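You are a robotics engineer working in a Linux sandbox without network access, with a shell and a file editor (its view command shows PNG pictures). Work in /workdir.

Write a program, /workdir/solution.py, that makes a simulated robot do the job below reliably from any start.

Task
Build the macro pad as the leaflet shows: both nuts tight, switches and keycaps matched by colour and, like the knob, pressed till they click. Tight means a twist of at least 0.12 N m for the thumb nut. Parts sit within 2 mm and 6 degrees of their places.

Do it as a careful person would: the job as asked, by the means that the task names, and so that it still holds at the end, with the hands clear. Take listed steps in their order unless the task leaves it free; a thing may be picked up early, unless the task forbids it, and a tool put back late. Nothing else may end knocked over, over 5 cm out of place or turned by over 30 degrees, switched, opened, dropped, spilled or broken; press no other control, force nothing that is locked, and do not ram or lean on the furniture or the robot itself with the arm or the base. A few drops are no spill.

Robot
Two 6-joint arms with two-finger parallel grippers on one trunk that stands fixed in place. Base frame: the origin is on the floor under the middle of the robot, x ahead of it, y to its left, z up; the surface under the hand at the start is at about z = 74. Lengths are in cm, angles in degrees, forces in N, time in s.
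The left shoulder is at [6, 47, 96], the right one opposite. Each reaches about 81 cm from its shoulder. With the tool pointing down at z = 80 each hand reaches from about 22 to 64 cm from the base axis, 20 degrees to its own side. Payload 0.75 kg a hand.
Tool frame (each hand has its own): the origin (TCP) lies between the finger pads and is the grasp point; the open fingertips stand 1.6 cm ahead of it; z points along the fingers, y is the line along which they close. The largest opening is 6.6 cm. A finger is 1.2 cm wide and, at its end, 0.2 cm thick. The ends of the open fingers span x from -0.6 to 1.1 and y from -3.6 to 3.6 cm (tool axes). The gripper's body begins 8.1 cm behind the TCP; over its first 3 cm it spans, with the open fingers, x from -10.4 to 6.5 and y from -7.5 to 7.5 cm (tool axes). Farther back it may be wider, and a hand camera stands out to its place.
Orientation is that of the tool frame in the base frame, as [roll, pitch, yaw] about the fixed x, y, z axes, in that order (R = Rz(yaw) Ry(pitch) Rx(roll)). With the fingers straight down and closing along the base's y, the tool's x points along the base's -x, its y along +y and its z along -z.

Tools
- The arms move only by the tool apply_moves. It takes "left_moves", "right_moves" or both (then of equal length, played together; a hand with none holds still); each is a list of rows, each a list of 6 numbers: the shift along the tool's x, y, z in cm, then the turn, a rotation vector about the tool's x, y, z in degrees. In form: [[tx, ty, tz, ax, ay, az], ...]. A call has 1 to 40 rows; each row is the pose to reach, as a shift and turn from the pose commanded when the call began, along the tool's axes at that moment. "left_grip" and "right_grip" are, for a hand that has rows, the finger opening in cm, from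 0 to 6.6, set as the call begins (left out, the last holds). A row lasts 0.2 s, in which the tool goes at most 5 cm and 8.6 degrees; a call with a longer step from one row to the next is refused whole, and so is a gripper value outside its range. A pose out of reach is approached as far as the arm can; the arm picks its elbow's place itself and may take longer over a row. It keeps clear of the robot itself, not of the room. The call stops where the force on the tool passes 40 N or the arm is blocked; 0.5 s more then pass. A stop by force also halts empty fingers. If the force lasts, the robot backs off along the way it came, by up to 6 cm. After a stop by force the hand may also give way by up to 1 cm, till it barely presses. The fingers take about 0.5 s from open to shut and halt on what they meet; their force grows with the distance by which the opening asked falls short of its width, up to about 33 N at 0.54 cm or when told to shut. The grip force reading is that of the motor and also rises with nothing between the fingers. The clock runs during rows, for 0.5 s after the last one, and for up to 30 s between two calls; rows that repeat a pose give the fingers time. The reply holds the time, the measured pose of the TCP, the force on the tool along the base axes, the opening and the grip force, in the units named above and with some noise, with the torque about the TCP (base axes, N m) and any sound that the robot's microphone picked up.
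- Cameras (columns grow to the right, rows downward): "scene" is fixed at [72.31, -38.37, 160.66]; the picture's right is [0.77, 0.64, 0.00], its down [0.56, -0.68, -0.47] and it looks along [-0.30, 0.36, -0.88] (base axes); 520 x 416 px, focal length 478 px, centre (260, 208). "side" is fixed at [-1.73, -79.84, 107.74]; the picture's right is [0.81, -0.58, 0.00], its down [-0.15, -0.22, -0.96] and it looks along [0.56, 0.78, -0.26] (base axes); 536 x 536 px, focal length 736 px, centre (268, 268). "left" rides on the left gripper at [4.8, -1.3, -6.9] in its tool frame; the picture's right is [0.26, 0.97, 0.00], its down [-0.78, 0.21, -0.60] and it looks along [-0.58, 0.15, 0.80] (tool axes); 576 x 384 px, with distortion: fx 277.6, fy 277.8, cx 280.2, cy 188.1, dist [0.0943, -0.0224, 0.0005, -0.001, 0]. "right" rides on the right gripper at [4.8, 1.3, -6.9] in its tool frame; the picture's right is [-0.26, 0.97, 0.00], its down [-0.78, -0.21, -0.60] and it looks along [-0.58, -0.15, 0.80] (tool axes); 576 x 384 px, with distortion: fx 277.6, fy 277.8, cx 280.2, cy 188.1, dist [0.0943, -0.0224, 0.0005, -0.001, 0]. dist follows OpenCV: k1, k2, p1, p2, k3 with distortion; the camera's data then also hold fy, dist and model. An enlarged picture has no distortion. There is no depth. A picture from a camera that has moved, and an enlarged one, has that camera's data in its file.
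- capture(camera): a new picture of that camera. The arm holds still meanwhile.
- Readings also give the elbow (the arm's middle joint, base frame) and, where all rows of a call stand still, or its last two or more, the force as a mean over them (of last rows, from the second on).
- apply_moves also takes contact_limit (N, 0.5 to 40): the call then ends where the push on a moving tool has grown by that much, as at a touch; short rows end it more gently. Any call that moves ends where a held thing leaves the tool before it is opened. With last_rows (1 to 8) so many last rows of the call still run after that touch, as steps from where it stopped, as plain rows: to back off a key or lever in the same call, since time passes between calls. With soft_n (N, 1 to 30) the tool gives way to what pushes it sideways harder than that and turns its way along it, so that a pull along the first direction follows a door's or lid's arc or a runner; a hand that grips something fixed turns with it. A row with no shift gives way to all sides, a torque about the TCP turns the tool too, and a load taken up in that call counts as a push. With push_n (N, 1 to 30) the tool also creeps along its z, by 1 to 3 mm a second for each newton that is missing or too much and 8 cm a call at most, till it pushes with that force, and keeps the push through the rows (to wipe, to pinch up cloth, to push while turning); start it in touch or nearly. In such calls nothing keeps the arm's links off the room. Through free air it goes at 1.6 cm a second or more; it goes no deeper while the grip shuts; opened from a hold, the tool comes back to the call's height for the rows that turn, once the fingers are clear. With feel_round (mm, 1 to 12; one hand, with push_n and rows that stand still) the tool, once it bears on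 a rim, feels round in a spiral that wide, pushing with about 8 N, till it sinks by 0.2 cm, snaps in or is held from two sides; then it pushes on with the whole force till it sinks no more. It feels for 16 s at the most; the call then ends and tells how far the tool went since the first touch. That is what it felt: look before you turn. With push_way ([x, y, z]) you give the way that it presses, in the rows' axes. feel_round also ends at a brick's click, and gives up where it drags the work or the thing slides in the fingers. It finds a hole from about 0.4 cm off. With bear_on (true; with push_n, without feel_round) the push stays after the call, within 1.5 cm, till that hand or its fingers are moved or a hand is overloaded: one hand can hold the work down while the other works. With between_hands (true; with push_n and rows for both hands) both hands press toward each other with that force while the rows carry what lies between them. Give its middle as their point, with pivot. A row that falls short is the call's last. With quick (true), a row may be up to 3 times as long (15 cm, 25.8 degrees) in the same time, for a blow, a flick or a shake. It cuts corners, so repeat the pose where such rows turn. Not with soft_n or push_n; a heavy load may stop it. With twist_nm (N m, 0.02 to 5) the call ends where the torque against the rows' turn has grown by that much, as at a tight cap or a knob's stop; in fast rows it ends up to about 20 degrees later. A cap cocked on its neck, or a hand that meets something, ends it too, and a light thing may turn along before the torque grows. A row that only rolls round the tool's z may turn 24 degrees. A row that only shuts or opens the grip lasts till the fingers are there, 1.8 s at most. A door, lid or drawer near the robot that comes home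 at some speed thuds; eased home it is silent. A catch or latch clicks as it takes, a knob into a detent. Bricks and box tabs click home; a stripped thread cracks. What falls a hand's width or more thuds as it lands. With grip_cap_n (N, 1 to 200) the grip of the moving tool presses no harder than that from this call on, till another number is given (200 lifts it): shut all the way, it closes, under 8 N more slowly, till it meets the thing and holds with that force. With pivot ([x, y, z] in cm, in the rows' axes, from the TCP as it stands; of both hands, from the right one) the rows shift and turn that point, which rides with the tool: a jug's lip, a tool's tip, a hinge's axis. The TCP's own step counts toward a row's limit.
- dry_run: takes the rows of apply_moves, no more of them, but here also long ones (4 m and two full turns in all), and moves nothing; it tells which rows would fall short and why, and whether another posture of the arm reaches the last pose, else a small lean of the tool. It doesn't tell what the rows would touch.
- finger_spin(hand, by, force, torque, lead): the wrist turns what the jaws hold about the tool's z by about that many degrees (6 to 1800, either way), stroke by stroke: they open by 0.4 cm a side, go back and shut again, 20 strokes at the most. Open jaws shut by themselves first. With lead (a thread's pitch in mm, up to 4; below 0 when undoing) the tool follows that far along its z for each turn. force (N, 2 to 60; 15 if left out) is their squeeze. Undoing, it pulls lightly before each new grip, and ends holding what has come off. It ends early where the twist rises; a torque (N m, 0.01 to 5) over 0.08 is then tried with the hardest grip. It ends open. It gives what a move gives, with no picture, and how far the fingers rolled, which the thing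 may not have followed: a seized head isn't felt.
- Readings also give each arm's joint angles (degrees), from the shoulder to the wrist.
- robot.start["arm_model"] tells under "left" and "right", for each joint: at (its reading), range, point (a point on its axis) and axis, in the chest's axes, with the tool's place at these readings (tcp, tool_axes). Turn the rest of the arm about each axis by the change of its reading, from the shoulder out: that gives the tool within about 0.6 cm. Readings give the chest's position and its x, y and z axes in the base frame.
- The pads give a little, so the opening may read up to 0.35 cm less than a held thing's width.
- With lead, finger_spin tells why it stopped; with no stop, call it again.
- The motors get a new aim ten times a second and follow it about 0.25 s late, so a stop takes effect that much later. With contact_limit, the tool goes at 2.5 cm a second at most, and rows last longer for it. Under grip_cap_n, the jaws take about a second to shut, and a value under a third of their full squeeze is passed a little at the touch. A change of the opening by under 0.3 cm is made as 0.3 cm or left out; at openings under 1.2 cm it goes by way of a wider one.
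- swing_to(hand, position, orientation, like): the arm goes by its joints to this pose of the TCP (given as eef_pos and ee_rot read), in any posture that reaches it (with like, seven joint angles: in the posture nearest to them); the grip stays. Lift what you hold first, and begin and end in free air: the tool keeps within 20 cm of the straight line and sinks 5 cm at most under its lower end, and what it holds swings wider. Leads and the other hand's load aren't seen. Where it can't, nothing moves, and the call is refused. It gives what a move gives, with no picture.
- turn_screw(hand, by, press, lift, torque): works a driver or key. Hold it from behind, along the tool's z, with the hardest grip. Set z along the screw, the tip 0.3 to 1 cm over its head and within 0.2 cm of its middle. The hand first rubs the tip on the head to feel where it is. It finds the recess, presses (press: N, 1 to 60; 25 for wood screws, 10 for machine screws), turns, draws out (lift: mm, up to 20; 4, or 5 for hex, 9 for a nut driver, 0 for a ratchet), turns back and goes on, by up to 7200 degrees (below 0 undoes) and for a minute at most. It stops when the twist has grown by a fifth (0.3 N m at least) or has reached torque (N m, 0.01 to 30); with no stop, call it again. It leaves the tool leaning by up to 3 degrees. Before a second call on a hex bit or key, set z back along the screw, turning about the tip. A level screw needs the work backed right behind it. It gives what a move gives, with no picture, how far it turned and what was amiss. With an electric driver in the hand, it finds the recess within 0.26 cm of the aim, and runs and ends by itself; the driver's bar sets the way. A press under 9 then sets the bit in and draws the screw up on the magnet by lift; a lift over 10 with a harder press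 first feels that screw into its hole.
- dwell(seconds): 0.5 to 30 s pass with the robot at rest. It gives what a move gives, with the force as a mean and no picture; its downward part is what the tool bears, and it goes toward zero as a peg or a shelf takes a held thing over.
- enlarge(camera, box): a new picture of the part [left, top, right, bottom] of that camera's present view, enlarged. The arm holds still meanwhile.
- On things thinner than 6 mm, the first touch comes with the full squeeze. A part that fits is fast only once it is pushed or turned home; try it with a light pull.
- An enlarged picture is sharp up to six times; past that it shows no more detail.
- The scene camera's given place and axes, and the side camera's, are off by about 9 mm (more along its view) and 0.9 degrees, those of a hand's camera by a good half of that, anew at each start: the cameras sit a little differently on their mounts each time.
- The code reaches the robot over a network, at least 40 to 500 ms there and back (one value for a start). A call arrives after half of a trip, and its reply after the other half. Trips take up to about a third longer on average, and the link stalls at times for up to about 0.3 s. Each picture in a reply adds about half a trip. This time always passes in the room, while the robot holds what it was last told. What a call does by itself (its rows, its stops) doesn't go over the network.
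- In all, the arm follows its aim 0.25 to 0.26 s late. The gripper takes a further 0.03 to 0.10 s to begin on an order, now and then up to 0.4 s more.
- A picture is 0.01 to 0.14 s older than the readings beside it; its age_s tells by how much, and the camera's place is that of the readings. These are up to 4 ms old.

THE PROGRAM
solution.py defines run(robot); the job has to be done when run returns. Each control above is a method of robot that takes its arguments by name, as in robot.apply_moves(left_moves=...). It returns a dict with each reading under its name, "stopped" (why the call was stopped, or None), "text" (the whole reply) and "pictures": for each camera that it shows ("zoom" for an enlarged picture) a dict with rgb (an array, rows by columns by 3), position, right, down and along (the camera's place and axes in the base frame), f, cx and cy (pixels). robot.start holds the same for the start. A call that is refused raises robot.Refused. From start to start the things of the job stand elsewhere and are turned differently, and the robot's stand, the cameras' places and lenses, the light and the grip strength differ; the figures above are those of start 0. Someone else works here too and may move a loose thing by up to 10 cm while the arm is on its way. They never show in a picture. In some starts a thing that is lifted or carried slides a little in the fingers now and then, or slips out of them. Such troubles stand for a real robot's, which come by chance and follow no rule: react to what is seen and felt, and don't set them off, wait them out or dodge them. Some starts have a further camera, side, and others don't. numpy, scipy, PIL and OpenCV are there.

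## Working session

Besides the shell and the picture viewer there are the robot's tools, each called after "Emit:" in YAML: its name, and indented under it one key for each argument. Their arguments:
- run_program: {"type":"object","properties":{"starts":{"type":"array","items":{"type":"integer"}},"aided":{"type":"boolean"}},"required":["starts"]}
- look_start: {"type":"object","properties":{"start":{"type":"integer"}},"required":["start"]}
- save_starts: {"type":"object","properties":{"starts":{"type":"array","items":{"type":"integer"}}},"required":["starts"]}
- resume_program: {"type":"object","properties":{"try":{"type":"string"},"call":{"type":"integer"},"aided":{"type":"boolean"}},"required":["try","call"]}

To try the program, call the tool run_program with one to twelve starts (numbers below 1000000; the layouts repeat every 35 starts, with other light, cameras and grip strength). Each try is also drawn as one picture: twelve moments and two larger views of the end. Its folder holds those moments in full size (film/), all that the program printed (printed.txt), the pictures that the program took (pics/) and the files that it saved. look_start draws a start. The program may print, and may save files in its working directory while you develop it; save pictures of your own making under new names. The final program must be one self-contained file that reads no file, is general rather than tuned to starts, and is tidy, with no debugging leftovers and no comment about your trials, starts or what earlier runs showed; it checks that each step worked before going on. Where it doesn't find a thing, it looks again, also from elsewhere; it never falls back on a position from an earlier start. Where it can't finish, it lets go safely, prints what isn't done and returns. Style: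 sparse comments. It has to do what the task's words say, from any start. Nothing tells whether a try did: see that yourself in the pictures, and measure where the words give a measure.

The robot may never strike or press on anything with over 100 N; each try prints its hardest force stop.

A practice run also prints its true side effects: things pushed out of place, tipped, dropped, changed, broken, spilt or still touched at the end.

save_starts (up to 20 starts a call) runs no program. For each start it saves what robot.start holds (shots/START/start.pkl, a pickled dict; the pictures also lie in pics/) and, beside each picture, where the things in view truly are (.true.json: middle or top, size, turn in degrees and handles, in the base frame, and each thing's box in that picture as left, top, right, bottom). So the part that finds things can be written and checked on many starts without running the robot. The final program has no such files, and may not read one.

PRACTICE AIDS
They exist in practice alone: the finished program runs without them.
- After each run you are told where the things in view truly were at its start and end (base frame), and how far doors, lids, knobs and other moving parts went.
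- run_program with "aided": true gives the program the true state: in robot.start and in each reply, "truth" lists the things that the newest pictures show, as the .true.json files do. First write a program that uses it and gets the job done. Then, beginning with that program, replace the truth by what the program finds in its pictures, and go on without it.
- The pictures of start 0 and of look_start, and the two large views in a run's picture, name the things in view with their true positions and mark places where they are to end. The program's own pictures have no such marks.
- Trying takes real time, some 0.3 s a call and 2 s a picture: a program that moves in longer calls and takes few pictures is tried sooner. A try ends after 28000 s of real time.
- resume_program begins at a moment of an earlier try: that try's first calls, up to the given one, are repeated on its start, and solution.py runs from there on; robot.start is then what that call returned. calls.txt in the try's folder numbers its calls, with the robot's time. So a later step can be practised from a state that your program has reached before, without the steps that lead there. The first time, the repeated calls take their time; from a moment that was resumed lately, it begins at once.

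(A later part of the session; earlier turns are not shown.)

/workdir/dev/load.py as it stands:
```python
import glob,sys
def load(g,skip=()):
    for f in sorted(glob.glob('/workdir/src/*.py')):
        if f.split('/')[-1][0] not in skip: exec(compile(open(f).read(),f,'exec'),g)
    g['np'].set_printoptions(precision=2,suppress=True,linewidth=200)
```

```bash
cd /workdir; cat dev/exp.py; echo ------; cat dev/replay.py; echo -----; cat tools/f1.py; echo ----; cat tools/sub.py; ls runs | tail -50; df -h . | tail -1
```

```text
# helpers for aided experiments; exec'd after src
import pickle,os
NAMES={'macro pad case':'case','circuit board':'board','switch plate':'plate','thumb nut':'nut','pad switch':'switch','pad keycap':'cap'}
def truth_pose(t):
    k=NAMES[t['name']];x,y,z=t['centre']
    if k=='plate':return flat(x,y,z-0.25,t['yaw'])
    if k=='board':return flat(x,y,z-1.3,t['yaw'])@flat(0,-0.28,0)
    return flat(x,y,74,t['yaw'])
def draw(pic,items,name=None,s=1):
    im=cv2.resize(pic.rgb[...,::-1],None,fx=s,fy=s,interpolation=cv2.INTER_CUBIC)
    for shape,pose in items:
        P,_,_=outline(pic,shape,pose,6,[i for i in items if i[0] is not shape])
        for u in (pic.project(apply(pose,P))+0.5)*s-0.5: cv2.circle(im,tuple(int(x*16) for x in u),12,(0,0,255),-1,cv2.LINE_AA,4)
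    if name:cv2.imwrite(name,im)
    return im
def fingers(w,arm):
    for o in (5.0,2.0):
        arm.play([arm.joints()],grip=o,hold=3)
        v=View(arm,apply(arm.tool(),(PAD_X,0,0.7)),o+3.5);v.blockers=[];sh=finger_shape(v.opening);P=inv(arm.mount())
        if o==5: f=search(v,sh,[frame(P[:3,3]*k,P) for k in(0.85,0.9,0.95,1,1.05,1.1,1.15)],1.5,(.5,.5,.5,.6,.6,.6),0.07)[0]
        else: f=fit(v,sh,P,(.3,.3,.3,.6,.6,.6),0.2)
        w.note(v,None,f);w.adjust(3)
        if f.score<0.8:print('fingers',round(f.score,2),arm.errors[9:])
def aim_at(arm,P,yaw,lean,d):
    R=downward((0,0,0),yaw,lean);return frame(np.array(P)-R[:3,:3]@(1.0,0,d),R)
def sight(w,arm,t,width,radius=0.6,name=None,ks=(1,),yaws=(0,),point=None):
    v=View(arm,apply(t.pose,(0,0,0.7)) if point is None else point,width);P=v.local(t.pose)
    f=search(v,t.shape,[frame(P[:3,3]*k,P)@flat(0,0,0,a) for k in ks for a in yaws],radius,(1,1,1,3,3,5),0.1 if t.kind in LARGE else 0.05)[0]
    e=gap(P,f.pose)
    if f.score>0.5:w.note(v,t,f);w.adjust(3)
    print(arm.hand[0],t,round(f.score,2),'innov',e)
    if name:draw(v,[(t.shape,f.pose)],name)
    return v,f
PARK={'left':(24,42,100),'right':(24,-42,100)}
def park(a):a.sweep(a.solve(downward(PARK[a.hand],-10 if a.hand=='left' else 10)))
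def bearing(a,p):return np.degrees(np.arctan2(p[1]-a.shoulder[1],p[0]-a.shoulder[0]))
def up(a,z=84):
    T=a.tool()
    if T[2,3]<z-1:
        for dz in np.arange(z-T[2,3],0,-1):
            G=frame((0,0,dz))@T
            if a.solve(G) is not None:return a.slide(G)
def dump(name,**k):
    rb=k['L'].robot
    for a in(k['L'],k['R']):a.robot=None
    st={x:k['L'].state.pop(x) for x in('pictures','truth') if x in k['L'].state}
    import types;m=sys.modules.setdefault('snap',types.ModuleType('snap'))
    for c in list(globals().values()):
        if isinstance(c,type) and c.__name__ in OWN:c.__module__='snap';setattr(m,c.__name__,c)
    pickle.dump(k,open(name,'wb'))
    for a in(k['L'],k['R']):a.robot=rb
    k['L'].state.update(st)
OWN=('Arm','World','Thing','Shape','View','Picture','Fit','Job')
def restore(name,robot):
    import types;m=sys.modules.setdefault('snap',types.ModuleType('snap'))
    for c in list(globals().values()):
        if isinstance(c,type) and c.__name__ in OWN:c.__module__='snap';setattr(m,c.__name__,c)
    k=pickle.load(open(name,'rb'))
    for a in(k['L'],k['R']):a.robot=robot
    k['L'].state.update(robot.start);return k
def txt(r,h='left'):
    t=r['text'];keep=[l for l in t.split('\n') if not l.startswith(('left_','right_','chest','time'))]
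    return f"{r[h+'_eef_pos']} F{r[h+'_wrist_force']} w{r[h+'_width']} g{r[h+'_gripper_force']} "+' / '.join(keep)
TIP=frame((PAD_X,0,TIP_Z))
def tips(p,yaw,lean=0):return downward(p,yaw,lean)@inv(TIP)
def lift(T,h):return frame((0,0,h))@T
def grip(a,o,hold=0,**k):return a.stay(o,1+hold,**k)
def inhand(a,kind,H,width,spread=(.3,.05,.15,2,5,2),name=None,reach=0.25):
    v=View(a,apply(a.tool()@H,(0,0,0.5)),width);P=inv(a.mount())@H
    f=fit(v,SHAPES[kind],P,spread,reach);print('inhand',round(f.score,2),f.count,gap(P,f.pose))
    if name:draw(v,[(SHAPES[kind],f.pose)],name)
    return a.mount()@f.pose,v
def relook(w,a,t,v,held,name=None,reach=0.25):
    P=v.local(t.pose);f=fit(v,t.shape,P,(.3,.3,.3,1,1,2),reach,held);print('relook',round(f.score,2),f.count,gap(P,f.pose))
    if f.score>0.5:w.note(v,t,f);w.adjust()
    if name:draw(v,[(t.shape,f.pose)]+held,name)
_call=Arm.call
NCALL=[0]
def call(s,name,**k):
    r=_call(s,name,**k);NCALL[0]+=1
    a={x:(y if not x.endswith('_moves') else f'{len(y)} rows {np.array(y[-1])}') for x,y in k.items()}
    t=txt({**s.state,**r},s.hand) if name!='enlarge' else ''
    t=' / '.join(x for x in t.split(' / ') if 'joints allow' not in x or x.startswith('['))
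    import re;t=re.sub(r"(left|right) joints allow a turn about the tool's z of: \[.*?\]",'',t)
    open('log.txt','a').write(f"{NCALL[0]} {s.state['time']:.0f}s {s.hand[0]} {name} {a} -> {t}\n")
    if r.get('stopped'):print('  STOP',NCALL[0],r['stopped'][:110])
    return r
Arm.call=call
_txt=txt
def txt(r,h='left'):
    import re;return re.sub(r"(left|right) joints allow a turn about the tool's z of: \[.*?\]",'',_txt(r,h))
def fetch(w,a,t,yaw,tip,width,n,x=PAD_X):
    H0=inv(downward((0,0,tip),0)@inv(frame((x,0,TIP_Z))))
    def G():
        y=yaw if t.kind in ROUND else yaw+wrap(yaw_of(t.pose)-yaw,90)
        return flat(*t.place,y)@inv(H0)
    up(a,82);a.sweep(a.solve(lift(G(),4.5)),grip=width+1.4);sight(w,a,t,7,1.0,name=n+'1.png',yaws=(0,) if t.kind in ROUND else (-4,0,4))
    a.slide(lift(G(),1.0));a.settle(lift(G(),0.7));a.slide(G(),pace=0.3);print(a.settle(G(),side=0.08))
    r=grip(a,0,hold=2);print(txt(r,a.hand));H=inv(a.tool())@G()@H0;H[1,3]=0
    a.slide(lift(a.tool(),5));H,v=inhand(a,t.kind,H,5,(.2,.03,.06,1,5,2),n+'2.png');return H
------
# offline replay of survey recordings; exec after load + exp
import glob
class Rec(View):
    def __init__(s,arm,l):
        Picture.__init__(s,dict(rgb=cv2.imdecode(l['png'],1),f=l['f'],cx=l['cx'],cy=l['cy']))
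        s.arm,s.q,s.opening,s.tag=arm,l['q'],l['opening'],l['tag']
        s.blockers=[(finger_shape(s.opening,0.06),inv(arm.mount()))]
RUNS=sorted(glob.glob('/workdir/runs/02[67]_*'))
def replay(d,cal=True):
    truth,log=pickle.load(open(d+'/survey.pkl','rb'))
    st={'pictures':{'left':None,'right':None}};A={h:Arm(None,st,h) for h in('left','right')};w=World(list(A.values()))
    for l in log:
        if l['tag']!='fingers':continue
        arm=A[l['hand']];v=Rec(arm,l);v.blockers=[];sh=finger_shape(v.opening);P=inv(arm.mount())
        if v.opening>4: f=search(v,sh,[frame(P[:3,3]*k,P) for k in(0.85,0.9,0.95,1,1.05,1.1,1.15)],1.5,(.5,.5,.5,.6,.6,.6),0.07)[0]
        else: f=fit(v,sh,P,(.3,.3,.3,.6,.6,.6),0.2)
        w.note(v,None,f);w.adjust(3)
    V=[Rec(A[l['hand']],l) for l in log if l['tag']!='fingers']
    T=[Thing(NAMES[t['name']],truth_pose(t)) for t in truth]
    if cal:
        for t in T[:3:2]:t.spread=np.array([.1,.1,.03,.2,.2,1]) if t.kind=='case' else np.array([.1,.1,.1,2,2,1])
        for v in V:
            if v.tag[0]=='large' and v.tag[1]!='board':
                t=T[0] if v.tag[1]=='case' else T[2];P=v.local(t.pose)
                f=search(v,t.shape,[frame(P[:3,3]*k,P)@flat(0,0,0,a) for k in(.95,1,1.05) for a in(-5,0,5)],4,(2,2,2,4,4,5),0.15)[0]
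                if f.score>0.5:w.note(v,t,f);w.adjust(3)
    return w,A,V,T
def ortho(V,px=8,z=74.0):
    xs=np.arange(75,12,-1/px);ys=np.arange(55,-45,-1/px);G=np.stack([*np.meshgrid(xs,ys,indexing='ij'),np.full((len(xs),len(ys)),z)],-1)
    out=np.zeros(G.shape,np.uint8);best=np.full(G.shape[:2],9.)
    for v in V:
        u=v.project(apply(inv(v.camera()),G));d=np.abs(u/v.size*2-1).max(-1);m=(d<1)&(d<best)
        out[m]=cv2.remap(v.rgb,u.astype(np.float32),None,cv2.INTER_LINEAR)[m];best[m]=d[m]
    return out[...,::-1].copy()
-----
import sys,time; sys.path.insert(0,'/workdir/dev');sys.path.insert(0,'/workdir/tools')
from load import load; load(globals()); exec(open('/workdir/dev/exp.py').read());exec(open('/workdir/dev/replay.py').read())
for d in RUNS[int(sys.argv[1])::2]:
    w,A,V,T=replay(d,False);F=Finder.__new__(Finder);F.world=w;F.loose=[];F.pad=None;F.leaflet=56;S=[v for v in V if v.tag[0]=='survey'];s=d[-7:];t0=time.time()
    for t in (T[0],T[2],T[1]):
        
        if t.kind=='plate':F.find_leaflet(S)
        P=patches(t.kind,S,66 if t.kind=='case' else F.leaflet-1.5);e=[abs(planar(p)-t.spot) for p in P];k=int(np.argmin(e));s+=f' | {t.kind[0]} #{k} {e[k]:.1f}'
        th=Thing(t.kind,frame(P[k]+(0,0,t.kind!='case')),spread=RESTING if t.kind=='case' else PROPPED)
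        vs=[v for v in V if v.tag==('large',t.kind) and v.arm.hand=='left'];v=vs[0]
        f=F.sight(v,th,4.5,range(0,180,9),(.93,1,1.07))
        if not f:s+=' MISS';cv2.imwrite(f'/tmp/miss_{d[-2:]}.png',draw(v,[(th.shape,v.local(th.pose))]));continue
        w.move(th,v.camera()@f.pose);w.note(v,th,f);w.adjust(4);s+=f' {f.score:.2f} yaw{wrap(yaw_of(th.pose)-yaw_of(t.pose)):.0f} ({-100*end_for_end(v,th.shape,f.pose):.0f})'
        for v in vs[1:]+[v for v in V if v.tag==('large',t.kind) and v.arm.hand=='right']:
            f=F.sight(v,th,4,(-6,0,6),(.95,1,1.05))
            if not f:s+=' miss';continue
            w.note(v,th,f);w.adjust(4);s+=f' {-100*end_for_end(v,th.shape,f.pose):.0f}'
            if v is vs[-1] or v.arm.hand=='right':v.arm.white=v.arm.white+np.median(tones(v,f.pose,np.vstack([circle(1.8, FLOOR, (x, 0)) for x in (-3, 0, 3)])),0)-LILAC
        if t.kind=='case':F.pad=th
        else:F.loose.append(th)
    F.scan(S)
    err=np.array([min([abs(t.spot-u.spot) for u in F.things() if u.kind==t.kind]+[99]) for t in T])
    print(s,'| leaf',F.leaflet,{k[0:2]:(len([t for t in F.loose if t.kind==k]),len({t.colour for t in F.loose if t.kind==k})) for k in STOCK}.values().__repr__()[12:],f'err {np.median(err):.2f} {err.max():.2f} {time.time()-t0:.0f}s')

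    for t in F.loose:
        if t.kind=='nut' and min(abs(t.spot-u.spot) for u in T[3:5])>1.5:print('   false',t,t.place,t.score)
    m=mosaic(S);cv2.imwrite(f'/tmp/mask_{d[-2:]}.png',np.uint8(np.stack([(np.hypot(m[0][...,0]-.03,m[0][...,1]+.03)<.1)*255,m[1],m[1]],-1))[::-1,::-1])

    if d.endswith('start0'):
        for a,q,t,P,_ in w.sightings:
            if t is not None and t.colour=='pink' and t.kind=='switch':
                v=[v for v in S if v.q is q][0];x=tones(v,P,PAINTED['switch']);print(t.place,np.median(x,0),x[np.argsort(-x[:,1])[:20:3]].ravel());cv2.imwrite(f'/tmp/c_{t.place[1]:.0f}.png',cv2.resize(cv2.getRectSubPix(v.rgb,(60,60),tuple(v.project(P[:3,3])))[...,::-1],None,fx=4,fy=4))
----
def sub(f,a,b):
    f={'a':'a_math','b':'b_shapes','c':'c_fit','d':'d_arm','e':'e_world','f':'f_move','g':'g_find','h':'h_handle','i':'i_build'}.get(f,f)
    f=f if '.' in f else f'/workdir/src/{f}.py'
    s=open(f).read();assert s.count(a)==1,(f,a[:60],s.count(a));open(f,'w').write(s.replace(a,b))
def swap(f,start,end,new):
    f={'a':'a_math','b':'b_shapes','c':'c_fit','d':'d_arm','e':'e_world','f':'f_move','g':'g_find','h':'h_handle','i':'i_build'}.get(f,f)
    f=f if '.' in f else f'/workdir/src/{f}.py'
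    s=open(f).read();assert s.count(start)==1,(f,start,s.count(start));a=s.index(start);b=s.index(end,a+1) if end else len(s);open(f,'w').write(s[:a]+new+s[b:])
002_start1
004_start0
005_start2
006_start2
007_start15
007_start32
007_start5
008_start3
009_start3
010_start15
011_start3
011_start40
012_start3
013_start3
013_start40
014_start3
015_start3
016_start3
017_start3
018_start3
019_start3
020_start3
021_start3
022_start3
023_start3
024_start3
025_start3
026_start0
026_start3
027_start36
027_start37
027_start39
027_start40
027_start41
027_start42
027_start43
027_start44
027_start45
027_start46
027_start47
027_start48
028_start0
029_start3
/dev/vda        252G  2.4G   79G   3% /
```

```bash
cd /workdir; for d in runs/017* runs/022* runs/024*; do echo "=== $d"; cat $d/solution.py | head -90; done
```

```text
=== runs/017_start3
import sys; sys.path.insert(0,'/workdir/dev')
from load import load; load(globals()); exec(open('/workdir/dev/exp.py').read())
def run(robot):
    k=restore('/workdir/runs/015_start3/s.pkl',robot);L,R,w,T=k['L'],k['R'],k['w'],k['T'];case,board,plate=T[:3]
    for t,z,tip,n in((board,FLOOR,0.1,'b'),(plate,RIM,-0.1,'p')):
        H0=inv(tips((0,0,tip),0))
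        G=lambda:t.pose@inv(H0)
        up(L,86);L.sweep(L.solve(lift(G(),7)),grip=6.6);sight(w,L,t,20,1.5,name=n+'1.png',ks=(0.9,1,1.1));print(tilt_of(t.pose),t.place)
        L.slide(G()@frame((0,0,-2.5)));L.settle(G()@frame((0,0,-2.5)));r=L.slide(G(),pace=0.6);print(txt(r),gap(L.tool(),G()))
        r=grip(L,0,hold=2);print(txt(r));H=inv(L.tool())@t.pose
        L.slide(lift(L.tool(),6))
        D=lambda:case.pose@frame((0,0,z))@inv(H)
        L.sweep(L.solve(lift(D(),5)));H,v=inhand(L,t.kind,H,22,name=n+'2.png');relook(w,L,case,v,[(t.shape,inv(L.mount())@H)],n+'3.png')
        h=1.0 if t is board else 2.0
        L.slide(lift(D(),h));print(L.settle(lift(D(),h)))
        r=L.slide(lift(D(),-0.3),pace=0.2,contact_limit=6);print(txt(r),gap(D(),L.tool()))
        H,v=inhand(L,t.kind,H,22,name=n+'4.png');print('seat',gap(case.pose@frame((0,0,z)),L.tool()@H))
        r=grip(L,6.4,hold=1);L.slide(lift(L.tool(),6))
        t2=Thing(t.kind,case.pose@frame((0,0,z)),spread=(1,1,1,5,5,5));sight(w,L,t2,20,0.3,name=n+'5.png')
    dump('s.pkl',L=L,R=R,w=w,T=T)
=== runs/022_start3
import sys; sys.path.insert(0,'/workdir/dev')
from load import load; load(globals()); exec(open('/workdir/dev/exp.py').read())
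def run(robot):
    k=restore('/workdir/runs/020_start3/s.pkl',robot);L,R,w,T,pad=k['L'],k['R'],k['w'],k['T'],k['pad']
    for n,(i,seat,off,mode) in enumerate(((9,'yellow',(0,0),'push'),(6,'orange',(0.15,0.1),'feel'),(7,'blue',(0.0,0.0),'feel'))):
        t=T[i];H=fetch(w,L,t,-60,0.6,1.55,f's{n}');print(H[:3,3])
        S=lambda:pad.pose@frame((*SEATS[seat],0.03))
        D=lambda:S()@frame((*off,0))@flat(0,0,0,wrap(yaw_of(L.tool()@H)-yaw_of(L.tool()@DOWN),360)//45*0+90*round(wrap(yaw_of(L.tool()@H)-yaw_of(L.tool()@DOWN))/90))@inv(H)
        D0=D();L.sweep(L.solve(lift(D0,4.5)));v=View(L,apply(S(),(0,0,0.5)),12);relook(w,L,pad,v,[(t.shape,inv(L.mount())@H)],f's{n}3.png');D0=D()
        L.slide(lift(D0,0.8));print(L.settle(lift(D0,0.75)))
        if mode=='push':
            r=L.slide(lift(D0,-0.1),pace=0.15,contact_limit=5);print(txt(r),gap(D0,L.tool()))
            for f in(8,15,22,28):
                r=L.stay(rows=10,push_n=f);print(f,txt(r),gap(D0,L.tool()))
        else:
            r=L.stay(rows=5,push_n=25,feel_round=3);print(txt(r),gap(D0,L.tool()))
        H,v=inhand(L,'switch',H,6,(.2,.03,.3,1,5,2),f's{n}4.png')
        grip(L,2.3);L.slide(lift(L.tool(),3.5))
        v=View(L,apply(S(),(0,0,0.5)),8);g=fit(v,pad.shape,v.local(pad.pose),(.3,.3,.3,1,1,2),0.3,[(t.shape,v.local(S()))]);N=g.pose@frame((*SEATS[seat],0.03))
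        f=max((fit(v,t.shape,N@frame((0,0,z)),(.05,.05,.5,2,2,2),0.12,[(pad.shape,g.pose)]) for z in(0,.15,.3,.45)),key=lambda f:f.score);print('seat',gap(N,f.pose),f.score,'pad',gap(v.local(pad.pose),g.pose));draw(v,[(t.shape,f.pose),(pad.shape,g.pose)],f's{n}5.png')
    dump('s.pkl',L=L,R=R,w=w,T=T,pad=pad)
=== runs/024_start3
import sys; sys.path.insert(0,'/workdir/dev')
from load import load; load(globals()); exec(open('/workdir/dev/exp.py').read())
def run(robot):
    k=restore('/workdir/runs/022_start3/s.pkl',robot);L,R,w,T,pad=k['L'],k['R'],k['w'],k['T'],k['pad']
    t=T[12];H=fetch(w,L,t,-60,0.25,1.8,'c');print(H[:3,3])
    S=lambda:pad.pose@frame((*SEATS['yellow'],-0.06))
    D=lambda:S()@flat(0,0,0.9,90*round(wrap(yaw_of(L.tool()@H)-yaw_of(L.tool()@DOWN))/90))@inv(H)
    D0=D();L.sweep(L.solve(lift(D0,4.5)));v=View(L,apply(S(),(0,0,0.5)),12);relook(w,L,pad,v,[(t.shape,inv(L.mount())@H),(SHAPES['switch'],v.local(S()))],'c3.png');D0=D()
    L.slide(lift(D0,1.0));print(L.settle(lift(D0,0.9)))
    r=L.slide(lift(D0,-0.4),pace=0.15,contact_limit=5);print(txt(r),gap(D0,L.tool()))
    for i in range(7):
        r=L.lean(6);print(txt(r),gap(D0,L.tool()))
        if 'heard' in r['text'] or L.reading('wrist_force')[2]>30:break
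    L.play([L.joints()]);print(txt(L.state),gap(D0,L.tool()))
    grip(L,2.5);L.slide(lift(L.tool(),3.5))
    v=View(L,apply(S(),(0,0,1.2)),9);g=fit(v,pad.shape,v.local(pad.pose),(.3,.3,.3,1,1,2),0.3,[(t.shape,v.local(S()@frame((0,0,0.9))))]);N=g.pose@frame((*SEATS['yellow'],0))
    f=max((fit(v,t.shape,N@frame((0,0,z)),(.03,.03,.5,2,2,2),0.12) for z in(.5,.7,.9,1.1,1.3)),key=lambda f:f.score);print('seat',gap(N,f.pose),f.score,'pad',gap(v.local(pad.pose),g.pose));draw(v,[(t.shape,f.pose),(pad.shape,g.pose)],'c5.png')
    print(NCALL);dump('s.pkl',L=L,R=R,w=w,T=T,pad=pad)
    park(L)
    for yaw,lean in((0,10),(40,10)):
        R.sweep(R.solve(aim_at(R,(44,-20,74),yaw,lean,20)));v=View(R,box=(0,0,576,384));cv2.imwrite(f'k{yaw}.png',v.rgb[...,::-1]);np.save(f'k{yaw}.npy',np.r_[v.camera().ravel(),v.f,v.c])
```

```bash
cd /workdir; for d in runs/018* runs/019* runs/020* runs/021*; do echo "=== $d"; cat $d/solution.py | head -60; cat $d/printed.txt | cut -c1-220 | head -50; done
```

```text
=== runs/018_start3
import sys; sys.path.insert(0,'/workdir/dev')
from load import load; load(globals()); exec(open('/workdir/dev/exp.py').read())
def run(robot):
    k=restore('/workdir/runs/015_start3/s.pkl',robot);L,R,w,T=k['L'],k['R'],k['w'],k['T'];case,board,plate=T[:3]
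    for t,z,tip,n in((board,FLOOR,0.05,'b'),(plate,RIM,-0.1,'p')):
        H0=inv(tips((0,0,tip),0))
        G=lambda:t.pose@inv(H0)
        up(L,86);L.sweep(L.solve(lift(G(),7)),grip=6.6);sight(w,L,t,20,1.5,name=n+'1.png',ks=(0.9,1,1.1));print(tilt_of(t.pose),t.place)
        L.slide(G()@frame((0,0,-2.5)));L.settle(G()@frame((0,0,-2.5)));r=L.slide(G(),pace=0.6);print(txt(r),gap(L.tool(),G()))
        r=grip(L,0,hold=2);print(txt(r));H=inv(L.tool())@t.pose
        L.slide(lift(L.tool(),3));inhand(L,t.kind,H,22,name=n+'0.png');L.slide(lift(L.tool(),3))
        D=lambda:case.pose@frame((0,0,z))@inv(H)
        r=L.sweep(L.solve(lift(D(),5)))
        if r['stopped']:return
        H,v=inhand(L,t.kind,H,22,name=n+'2.png');relook(w,L,case,v,[(t.shape,inv(L.mount())@H)],n+'3.png')
        h=1.0 if t is board else 2.0
        L.slide(lift(D(),h));print(L.settle(lift(D(),h)))
        r=L.slide(lift(D(),-0.3),pace=0.2,contact_limit=6);print(txt(r),gap(D(),L.tool()))
        H,v=inhand(L,t.kind,H,22,name=n+'4.png');print('seat',gap(case.pose@frame((0,0,z)),L.tool()@H))
        r=grip(L,6.4,hold=1);L.slide(lift(L.tool(),6))
        t2=Thing(t.kind,case.pose@frame((0,0,z)),spread=(1,1,1,5,5,5));sight(w,L,t2,20,0.3,name=n+'5.png')
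    dump('s.pkl',L=L,R=R,w=w,T=T)
l board 0.89 innov [ 0.25  0.05 -0.11  1.05 -8.95  0.17]
9.008610155773837 [41.49 43.63 74.79]
[41.48, 43.54, 76.62] F[0.3, 0.1, 1.7] w6.59 g0.1  [ 0.07  0.01 -0.05 -0.03  0.08 -0.16]
[41.46, 43.53, 76.6] F[-0.7, 0.6, -0.3] w5.13 g22.9 
inhand 0.85 338 [ 0.01 -0.02 -0.03 -0.06 -0.48  0.01]
inhand 0.86 338 [ 0.   -0.02 -0.03 -0.2  -0.29  0.01]
relook 0.0 0 [0. 0. 0. 0. 0. 0.]
[ 0.06 -0.02  0.01  0.02  0.04  0.07]
  STOP 21 stopped in row 7 (left hand): the force on the tool changed by as much as was asked; the commanded pose now li
[46.46, 21.24, 77.4] F[-0.9, 1.4, 0.5] w5.13 g22.9  / stopped in row 7 (left hand): the force on the tool changed by as much as was asked; the commanded pose now lies on the row's line, as far along as the tool got [-0. 
inhand 0.83 333 [-0.01 -0.01  0.02 -0.07  0.26 -0.04]
seat [ 0.   -0.02  0.6  -0.01  0.26  0.05]
l board 0.83 innov [ 0.06 -0.02  0.14 -0.05 -0.22  0.17]
l plate 0.98 innov [-0.04  0.08 -0.04 -0.03 -0.05  0.04]
0.08560625433060573 [50.55 38.56 75.15]
[50.57, 38.29, 76.78] F[-0.4, -0.1, 1.9] w6.42 g0.1  [ 0.02  0.04 -0.07  0.12 -0.04  0.03]
[50.51, 38.27, 76.76] F[-1.3, 0.0, 0.1] w5.74 g23.1 
inhand 0.95 537 [-0.03 -0.11 -0.03 -0.19 -0.09 -0.01]
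inhand 0.94 538 [-0.03 -0.11 -0.03 -0.19 -0.07  0.  ]
relook 0.0 0 [0. 0. 0. 0. 0. 0.]
[-0.03 -0.01  0.06 -0.38 -0.4  -0.09]
  STOP 42 stopped in row 14 (left hand): the force on the tool changed by as much as was asked; the commanded pose now l
[46.48, 21.28, 77.31] F[-1.9, 2.0, 1.3] w5.74 g23.4  / stopped in row 14 (left hand): the force on the tool changed by as much as was asked; the commanded pose now lies on the row's line, as far along as the tool got [ 0
inhand 0.96 539 [ 0.    0.   -0.   -0.   -0.31  0.04]
seat [-0.02  0.    0.06 -0.12 -0.15  0.12]
l plate 0.96 innov [-0.    0.01  0.04  0.03 -0.23  0.11]
=== runs/019_start3
import sys; sys.path.insert(0,'/workdir/dev')
from load import load; load(globals()); exec(open('/workdir/dev/exp.py').read())
def run(robot):
    k=restore('/workdir/runs/018_start3/s.pkl',robot);L,R,w,T=k['L'],k['R'],k['w'],k['T']
    for s in w.sightings:
        if s[2] is not None and s[2].kind=='case':s[3][:]=s[3]@frame((0,0,-0.2))
    pad=Thing('plate',flat(46.4,21.6,74+RIM,-75));w.adjust(3)
    sight(w,L,pad,20,0.4);print(pad.place)
    for i in(0,):
        nut=T[3+i];H=fetch(w,L,nut,-60,0.3,1.8,'n',x=0.15);print(H[:3,3])
        D=lambda:flat(*apply(pad.pose,(*STUDS[i],0.5)),-60)@inv(H)
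        L.sweep(L.solve(lift(D(),5)));v=View(L,apply(pad.pose,(STUDS[i][0]*0.7,0,0.5)),12);relook(w,L,pad,v,[(nut.shape,inv(L.mount())@H)],'n3.png')
        L.slide(lift(D(),1.3));print(L.settle(lift(D(),1.3)))
        r=L.slide(lift(D(),-0.2),pace=0.15,contact_limit=5);print(txt(r),gap(D(),L.tool()))
        inhand(L,'nut',H,6,(.2,.03,.06,1,5,2),'n4.png')
        dump('s.pkl',L=L,R=R,w=w,T=T,pad=pad,H=H);print('calls',NCALL)
        for j in range(3):
            r=L.call('finger_spin',hand='left',by=720,force=15,torque=0.2,lead=0.8);print(txt(r),gap(D(),L.tool()))
            v=View(L,apply(D()@H,(0,0,0.5)),6);f=fit(v,nut.shape,v.local(D()@H@frame((0,0,0.4))),(.05,.05,.5,1,1,1));print(gap(v.local(D()@H),f.pose),f.score);draw(v,[(nut.shape,f.pose)],f'n{5+j}.png')
l plate 0.96 innov [ 0.01 -0.08 -0.01  0.04 -0.33  0.12]
[46.3  21.59 75.8 ]
l nut 0.73 innov [ 0.01  0.12  0.13 -0.11  0.02 -0.24]
[ 0.03 -0.   -0.01 -0.06  0.02 -0.32]
[39.64, 7.55, 75.94] F[0.5, -0.6, -0.3] w1.67 g22.4 
inhand 0.73 282 [ 0.12  0.    0.03  0.   -0.05 -0.02]
[0.09 0.   1.93]
relook 0.94 341 [-0.    0.01  0.01  0.07 -0.17 -0.04]
[ 0.    0.05  0.01 -0.15 -0.08 -0.06]
  STOP 17 stopped in row 8 (left hand): the force on the tool changed by as much as was asked; the commanded pose now li
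[44.81, 27.71, 79.03] F[-0.4, -1.0, 2.3] w1.67 g23.1  / stopped in row 8 (left hand): the force on the tool changed by as much as was asked; the commanded pose now lies on the row's line, as far along as the tool got [-0
inhand 0.7 234 [-0.   -0.    0.01  0.06 -0.1   0.12]
calls [18]
  STOP 19 the grip shut on nothing
[45.62, 29.12, 77.38] F[0.3, 1.4, 0.9] w0.0 g18.0 fingers rolled: 121.0 / strokes: 3 / stopped: the grip shut on nothing [ 0.73  1.41  0.81 -1.08  0.92 45.88]
[0.  0.  0.4 0.  0.  0. ] 0.0
  STOP 21 the jaws are shut, and hold nothing
[45.6, 29.12, 77.36] F[0.6, 1.4, 1.0] w0.0 g18.2 fingers rolled: 0.0 / strokes: 0 / stopped: the jaws are shut, and hold nothing [ 0.74  1.39  0.83 -1.02  0.94 45.88]
[-0.  -0.   0.4  0.   0.   0. ] 0.0
  STOP 23 the jaws are shut, and hold nothing
[45.59, 29.12, 77.34] F[1.4, 1.5, 0.9] w0.0 g18.1 fingers rolled: 0.0 / strokes: 0 / stopped: the jaws are shut, and hold nothing [ 0.75  1.39  0.85 -1.01  0.95 45.88]
[-0.   0.   0.4  0.   0.   0. ] 0.0
=== runs/020_start3
import sys; sys.path.insert(0,'/workdir/dev')
from load import load; load(globals()); exec(open('/workdir/dev/exp.py').read())
def run(robot):
    k=restore('/workdir/runs/019_start3/s.pkl',robot);L,R,w,T,pad,H=k['L'],k['R'],k['w'],k['T'],k['pad'],k['H']
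    sh=SHAPES['nut']
    def look(n):
        nonlocal pad
        N=pad.pose@frame((*STUDS[0],0.5));v=View(L,apply(pad.pose,(-5.5,0,0.8)),9)
        p2=Thing('plate',pad.pose);P=v.local(p2.pose);g=fit(v,p2.shape,P,(.3,.3,.3,1,1,2),0.3,[(sh,v.local(N@frame((0,0,0.4))))]);w.note(v,p2,g);w.adjust(1)
        N=g.pose@frame((*STUDS[0],0.5))
        f=max((fit(v,sh,N@frame((0,0,z)),(.03,.03,.5,.5,.5,1),0.12) for z in(0,.2,.4,.6,.8)),key=lambda f:f.score)
        print(n,'pad moved',gap(pad.pose,p2.pose)[[0,1,5]],round(g.score,2),'nut',gap(N,f.pose)[:5],round(f.score,2));pad=p2
        draw(v,[(sh,f.pose)],f'n{n}.png');return gap(N,f.pose)[2]
    grip(L,2.8,hold=1);L.slide(lift(L.tool(),2));h=look(0)
    b=bearing(L,pad.place)
    for j in range(8):
        at=lambda yaw,z:tips(apply(pad.pose,(*STUDS[0],0.5+z)),yaw)
        L.sweep(L.solve(at(b+100,h+1.5)));L.slide(at(b+100,h+0.35),pace=0.4);L.settle(at(b+100,h+0.35),side=0.08);r=grip(L,0,hold=1);print(txt(r))
        r=L.play([L.solve(at(b+100-a,h+0.35-0.15*a/200)) for a in np.linspace(0,200,34)[1:]],twist_nm=0.2);print(txt(r),r['left_ft_torque'],wrap(yaw_of(L.tool()@DOWN)-b),gap(L.tool(),at(b-100,h+0.2))[:3])
        grip(L,2.8,hold=1);L.slide(lift(L.tool(),2));h=look(j+1)
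        if r['stopped']:break
    dump('s.pkl',L=L,R=R,w=w,T=T,pad=pad)
0 pad moved [-0.05 -0.02 -0.1 ] 0.94 nut [ 0.04 -0.03  0.5   0.05  0.22] 0.8
[44.85, 28.24, 78.82] F[0.9, -0.2, -2.9] w1.67 g22.5 
[44.39, 27.47, 78.76] F[2.0, -1.1, -1.3] w1.67 g23.0  [0.01, -0.02, 0.11] -100.19773558004336 [ 0.16 -0.06  0.14]
1 pad moved [ 0.04  0.05 -0.03] 0.91 nut [ 0.05 -0.03  0.41  0.25  0.27] 0.86
[44.87, 28.18, 78.72] F[0.0, -0.7, 0.0] w1.67 g23.1 
[44.44, 27.5, 78.65] F[1.9, -0.3, -2.0] w1.67 g23.3  [-0.02, -0.12, 0.05] -100.29920363412158 [ 0.13 -0.02  0.12]
2 pad moved [-0.   -0.   -0.03] 0.9 nut [ 0.06 -0.03  0.36  0.28  0.26] 0.85
[44.89, 28.19, 78.68] F[-0.5, 0.2, 0.0] w1.69 g22.9 
[44.48, 27.5, 78.64] F[2.5, -1.1, -3.5] w1.69 g22.8  [0.01, -0.12, 0.06] -100.31084371931503 [ 0.11 -0.06  0.14]
3 pad moved [ 0.01 -0.01 -0.06] 0.91 nut [ 0.06 -0.02  0.31  0.22  0.29] 0.86
[44.91, 28.18, 78.57] F[0.2, -0.4, 0.0] w1.67 g23.0 
[44.47, 27.52, 78.51] F[4.1, -1.9, -2.6] w1.67 g23.7  [0.08, 0.06, 0.05] -100.27317253131933 [ 0.1  -0.02  0.07]
4 pad moved [-0.02 -0.01  0.15] 0.89 nut [ 0.06 -0.02  0.27  0.28  0.31] 0.85
[44.86, 28.25, 78.61] F[-0.1, -0.5, 0.9] w1.67 g22.6 
[44.36, 27.46, 78.53] F[3.1, -2.5, -1.2] w1.67 g23.2  [0.0, 0.12, 0.08] -99.93287930752452 [ 0.21 -0.02  0.12]
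5 pad moved [-0.   -0.01  0.17] 0.91 nut [ 0.05 -0.02  0.23  0.21  0.33] 0.85
[44.81, 28.22, 78.51] F[0.8, -1.8, 0.2] w1.69 g22.9 
[44.32, 27.48, 78.45] F[1.1, -0.8, -3.1] w1.69 g22.6  [-0.02, -0.17, 0.04] -100.12159143491574 [0.2  0.   0.08]
6 pad moved [-0.   -0.02  0.12] 0.9 nut [ 0.05 -0.03  0.18  0.24  0.33] 0.85
[44.74, 28.19, 78.52] F[-1.3, 0.8, 0.4] w1.67 g23.3 
[44.32, 27.49, 78.44] F[2.9, -2.1, 0.1] w1.67 g22.7  [0.08, 0.22, 0.09] -99.92035070847406 [ 0.16 -0.01  0.12]
7 pad moved [-0.   -0.03  0.22] 0.91 nut [ 0.05 -0.02  0.14  0.34  0.28] 0.84
[44.75, 28.18, 78.47] F[-0.6, 0.3, -0.2] w1.67 g22.6 
[44.36, 27.5, 78.4] F[3.9, -1.1, -2.0] w1.67 g23.1  [-0.03, -0.13, 0.05] -100.11282436952233 [ 0.09 -0.06  0.13]
8 pad moved [ 0.01  0.01 -0.05] 0.88 nut [ 0.06 -0.02  0.08  0.3   0.36] 0.84
=== runs/021_start3
import sys; sys.path.insert(0,'/workdir/dev')
from load import load; load(globals()); exec(open('/workdir/dev/exp.py').read())
def run(robot):
    k=restore('/workdir/runs/020_start3/s.pkl',robot);L,R,w,T,pad=k['L'],k['R'],k['w'],k['T'],k['pad']
    sh=SHAPES['nut']
    def look(n):
        nonlocal pad
        N=pad.pose@frame((*STUDS[0],0.5));v=View(L,apply(pad.pose,(-5.5,0,0.8)),9)
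        p2=Thing('plate',pad.pose);P=v.local(p2.pose);g=fit(v,p2.shape,P,(.3,.3,.3,1,1,2),0.3,[(sh,v.local(N@frame((0,0,0.4))))]);w.note(v,p2,g);w.adjust(1)
        N=g.pose@frame((*STUDS[0],0.5))
        f=max((fit(v,sh,N@frame((0,0,z)),(.03,.03,.5,.5,.5,1),0.12) for z in(0,.2,.4,.6,.8)),key=lambda f:f.score)
        print(n,'pad moved',gap(pad.pose,p2.pose)[[0,1,5]],round(g.score,2),'nut',gap(N,f.pose)[:5],round(f.score,2));pad=p2
        draw(v,[(sh,f.pose)],f'n{n}.png');return gap(N,f.pose)[2]
    h=0.08
    b=bearing(L,pad.place)
    for j in range(8):
        at=lambda yaw,z:tips(apply(pad.pose,(*STUDS[0],0.5+z)),yaw)
        L.sweep(L.solve(at(b+100,h+1.5)));L.slide(at(b+100,h+0.35),pace=0.4);L.settle(at(b+100,h+0.35),side=0.08);r=grip(L,0,hold=1);print(txt(r))
        r=L.play([L.solve(at(b+100-a,h+0.35-0.15*a/200)) for a in np.linspace(0,200,34)[1:]],twist_nm=0.2);print(txt(r),r['left_ft_torque'],wrap(yaw_of(L.tool()@DOWN)-b),gap(L.tool(),at(b-100,h+0.2))[:3])
        if r['stopped']:
            for i in range(8):
                print(txt(L.call('dwell',seconds=0.5)),L.reading('ft_torque'),L.joints()[5])
                L.play([L.joints()-[0,0,0,0,0,a] for a in(1.5,3)])
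        grip(L,2.8,hold=1);L.slide(lift(L.tool(),2));h=look(j+1)
        if r['stopped']:break
    dump('s.pkl',L=L,R=R,w=w,T=T,pad=pad)
[44.7, 28.21, 78.38] F[-1.5, -0.6, -3.3] w1.69 g22.8 
[44.24, 27.44, 78.31] F[3.1, -2.2, -0.8] w1.69 g22.5  [-0.03, 0.0, 0.08] -99.88505275031807 [ 0.22 -0.    0.09]
1 pad moved [-0.02 -0.06  0.33] 0.89 nut [ 0.05 -0.03  0.06  0.34  0.28] 0.85
[44.62, 28.16, 78.34] F[-0.7, 0.1, -0.6] w1.67 g23.4 
[44.16, 27.47, 78.28] F[2.2, -0.1, -3.8] w1.67 g22.6  [-0.08, -0.16, 0.03] -99.97113286732386 [0.18 0.01 0.09]
2 pad moved [ 0.02 -0.04  0.31] 0.88 nut [ 0.04 -0.04  0.    0.32  0.29] 0.86
[44.55, 28.18, 78.28] F[-1.2, 0.8, -0.4] w1.69 g23.0 
[44.06, 27.38, 78.2] F[0.8, -1.4, -2.4] w1.69 g23.1  [-0.06, 0.0, 0.25] -99.70070739194364 [0.24 0.01 0.05]
3 pad moved [-0.05  0.01  0.14] 0.89 nut [ 0.04 -0.05 -0.04  0.35  0.27] 0.86
[44.6, 28.23, 78.27] F[-1.6, -0.4, 0.2] w1.67 g23.1 
[44.09, 27.43, 78.11] F[2.4, -2.0, -1.3] w1.69 g23.1  [0.0, 0.06, 0.23] -99.49384959435321 [ 0.21 -0.02  0.  ]
4 pad moved [-0.01  0.02 -0.12] 0.88 nut [ 0.04 -0.05 -0.03  0.38  0.25] 0.86
[44.64, 28.22, 78.27] F[1.4, -1.6, -0.1] w1.67 g22.8 
[44.24, 27.53, 78.17] F[4.0, -2.8, -4.0] w1.69 g23.2  [0.01, 0.08, 0.24] -99.41140376294302 [ 0.07 -0.06  0.06]
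5 pad moved [ 0.05 -0.   -0.17] 0.89 nut [ 0.04 -0.05 -0.02  0.35  0.24] 0.86
[44.68, 28.24, 78.28] F[-0.8, 0.4, -0.4] w1.69 g23.5 
[44.24, 27.48, 78.11] F[4.5, -3.5, -0.9] w1.69 g22.7  [-0.01, 0.09, 0.25] -99.12455438861454 [ 0.09 -0.04 -0.  ]
6 pad moved [-0.01  0.02 -0.09] 0.9 nut [ 0.04 -0.05 -0.02  0.35  0.23] 0.84
[44.71, 28.21, 78.21] F[-1.1, -0.4, 0.4] w1.69 g23.1 
  STOP 61 stopped in row 30 (left hand): the held thing left the tool; the commanded pose is now the measured one
[43.96, 26.54, 78.24] F[-2.1, 0.7, -0.2] w0.0 g17.6  / stopped in row 30 (left hand): the held thing left the tool; the commanded pose is now the measured one [-0.01, -0.04, -0.02] -81.66950415479516 [ 1.1  -0.12  0.12]
[43.96, 26.54, 78.25] F[-1.5, -0.2, 0.0] w0.0 g18.2  [ 0.03 -0.04 -0.02] -82.80597483647598
[43.96, 26.53, 78.1] F[-3.6, 0.6, 1.3] w0.0 g17.7  [ 0.02 -0.02  0.05] -85.56249356794305
[43.95, 26.5, 77.97] F[-3.0, -0.2, 0.7] w0.0 g18.5  [ 0.03 -0.02  0.03] -88.57862512234996
[43.93, 26.52, 77.95] F[-4.9, 2.1, 4.6] w0.0 g18.4  [ 0.02 -0.07  0.03] -91.40704317949998
[43.91, 26.53, 77.94] F[-2.1, 0.5, 10.2] w0.0 g18.5  [0.1  0.13 0.16] -93.88833710206919
[43.86, 26.54, 77.93] F[-3.8, 0.2, 9.0] w0.0 g18.4  [ 0.14 -0.01  0.15] -96.47143066900463
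[43.81, 26.54, 77.93] F[-3.4, 0.7, 9.5] w0.0 g18.0  [0.1  0.04 0.16] -99.459905980825
[43.78, 26.56, 77.92] F[-3.7, 1.7, 6.9] w0.0 g18.5  [ 0.12 -0.03  0.05] -102.80945059453624
7 pad moved [ 0.02 -0.09 -3.05] 0.48 nut [-0.    0.    0.36 -0.04  0.02] 0.16
```

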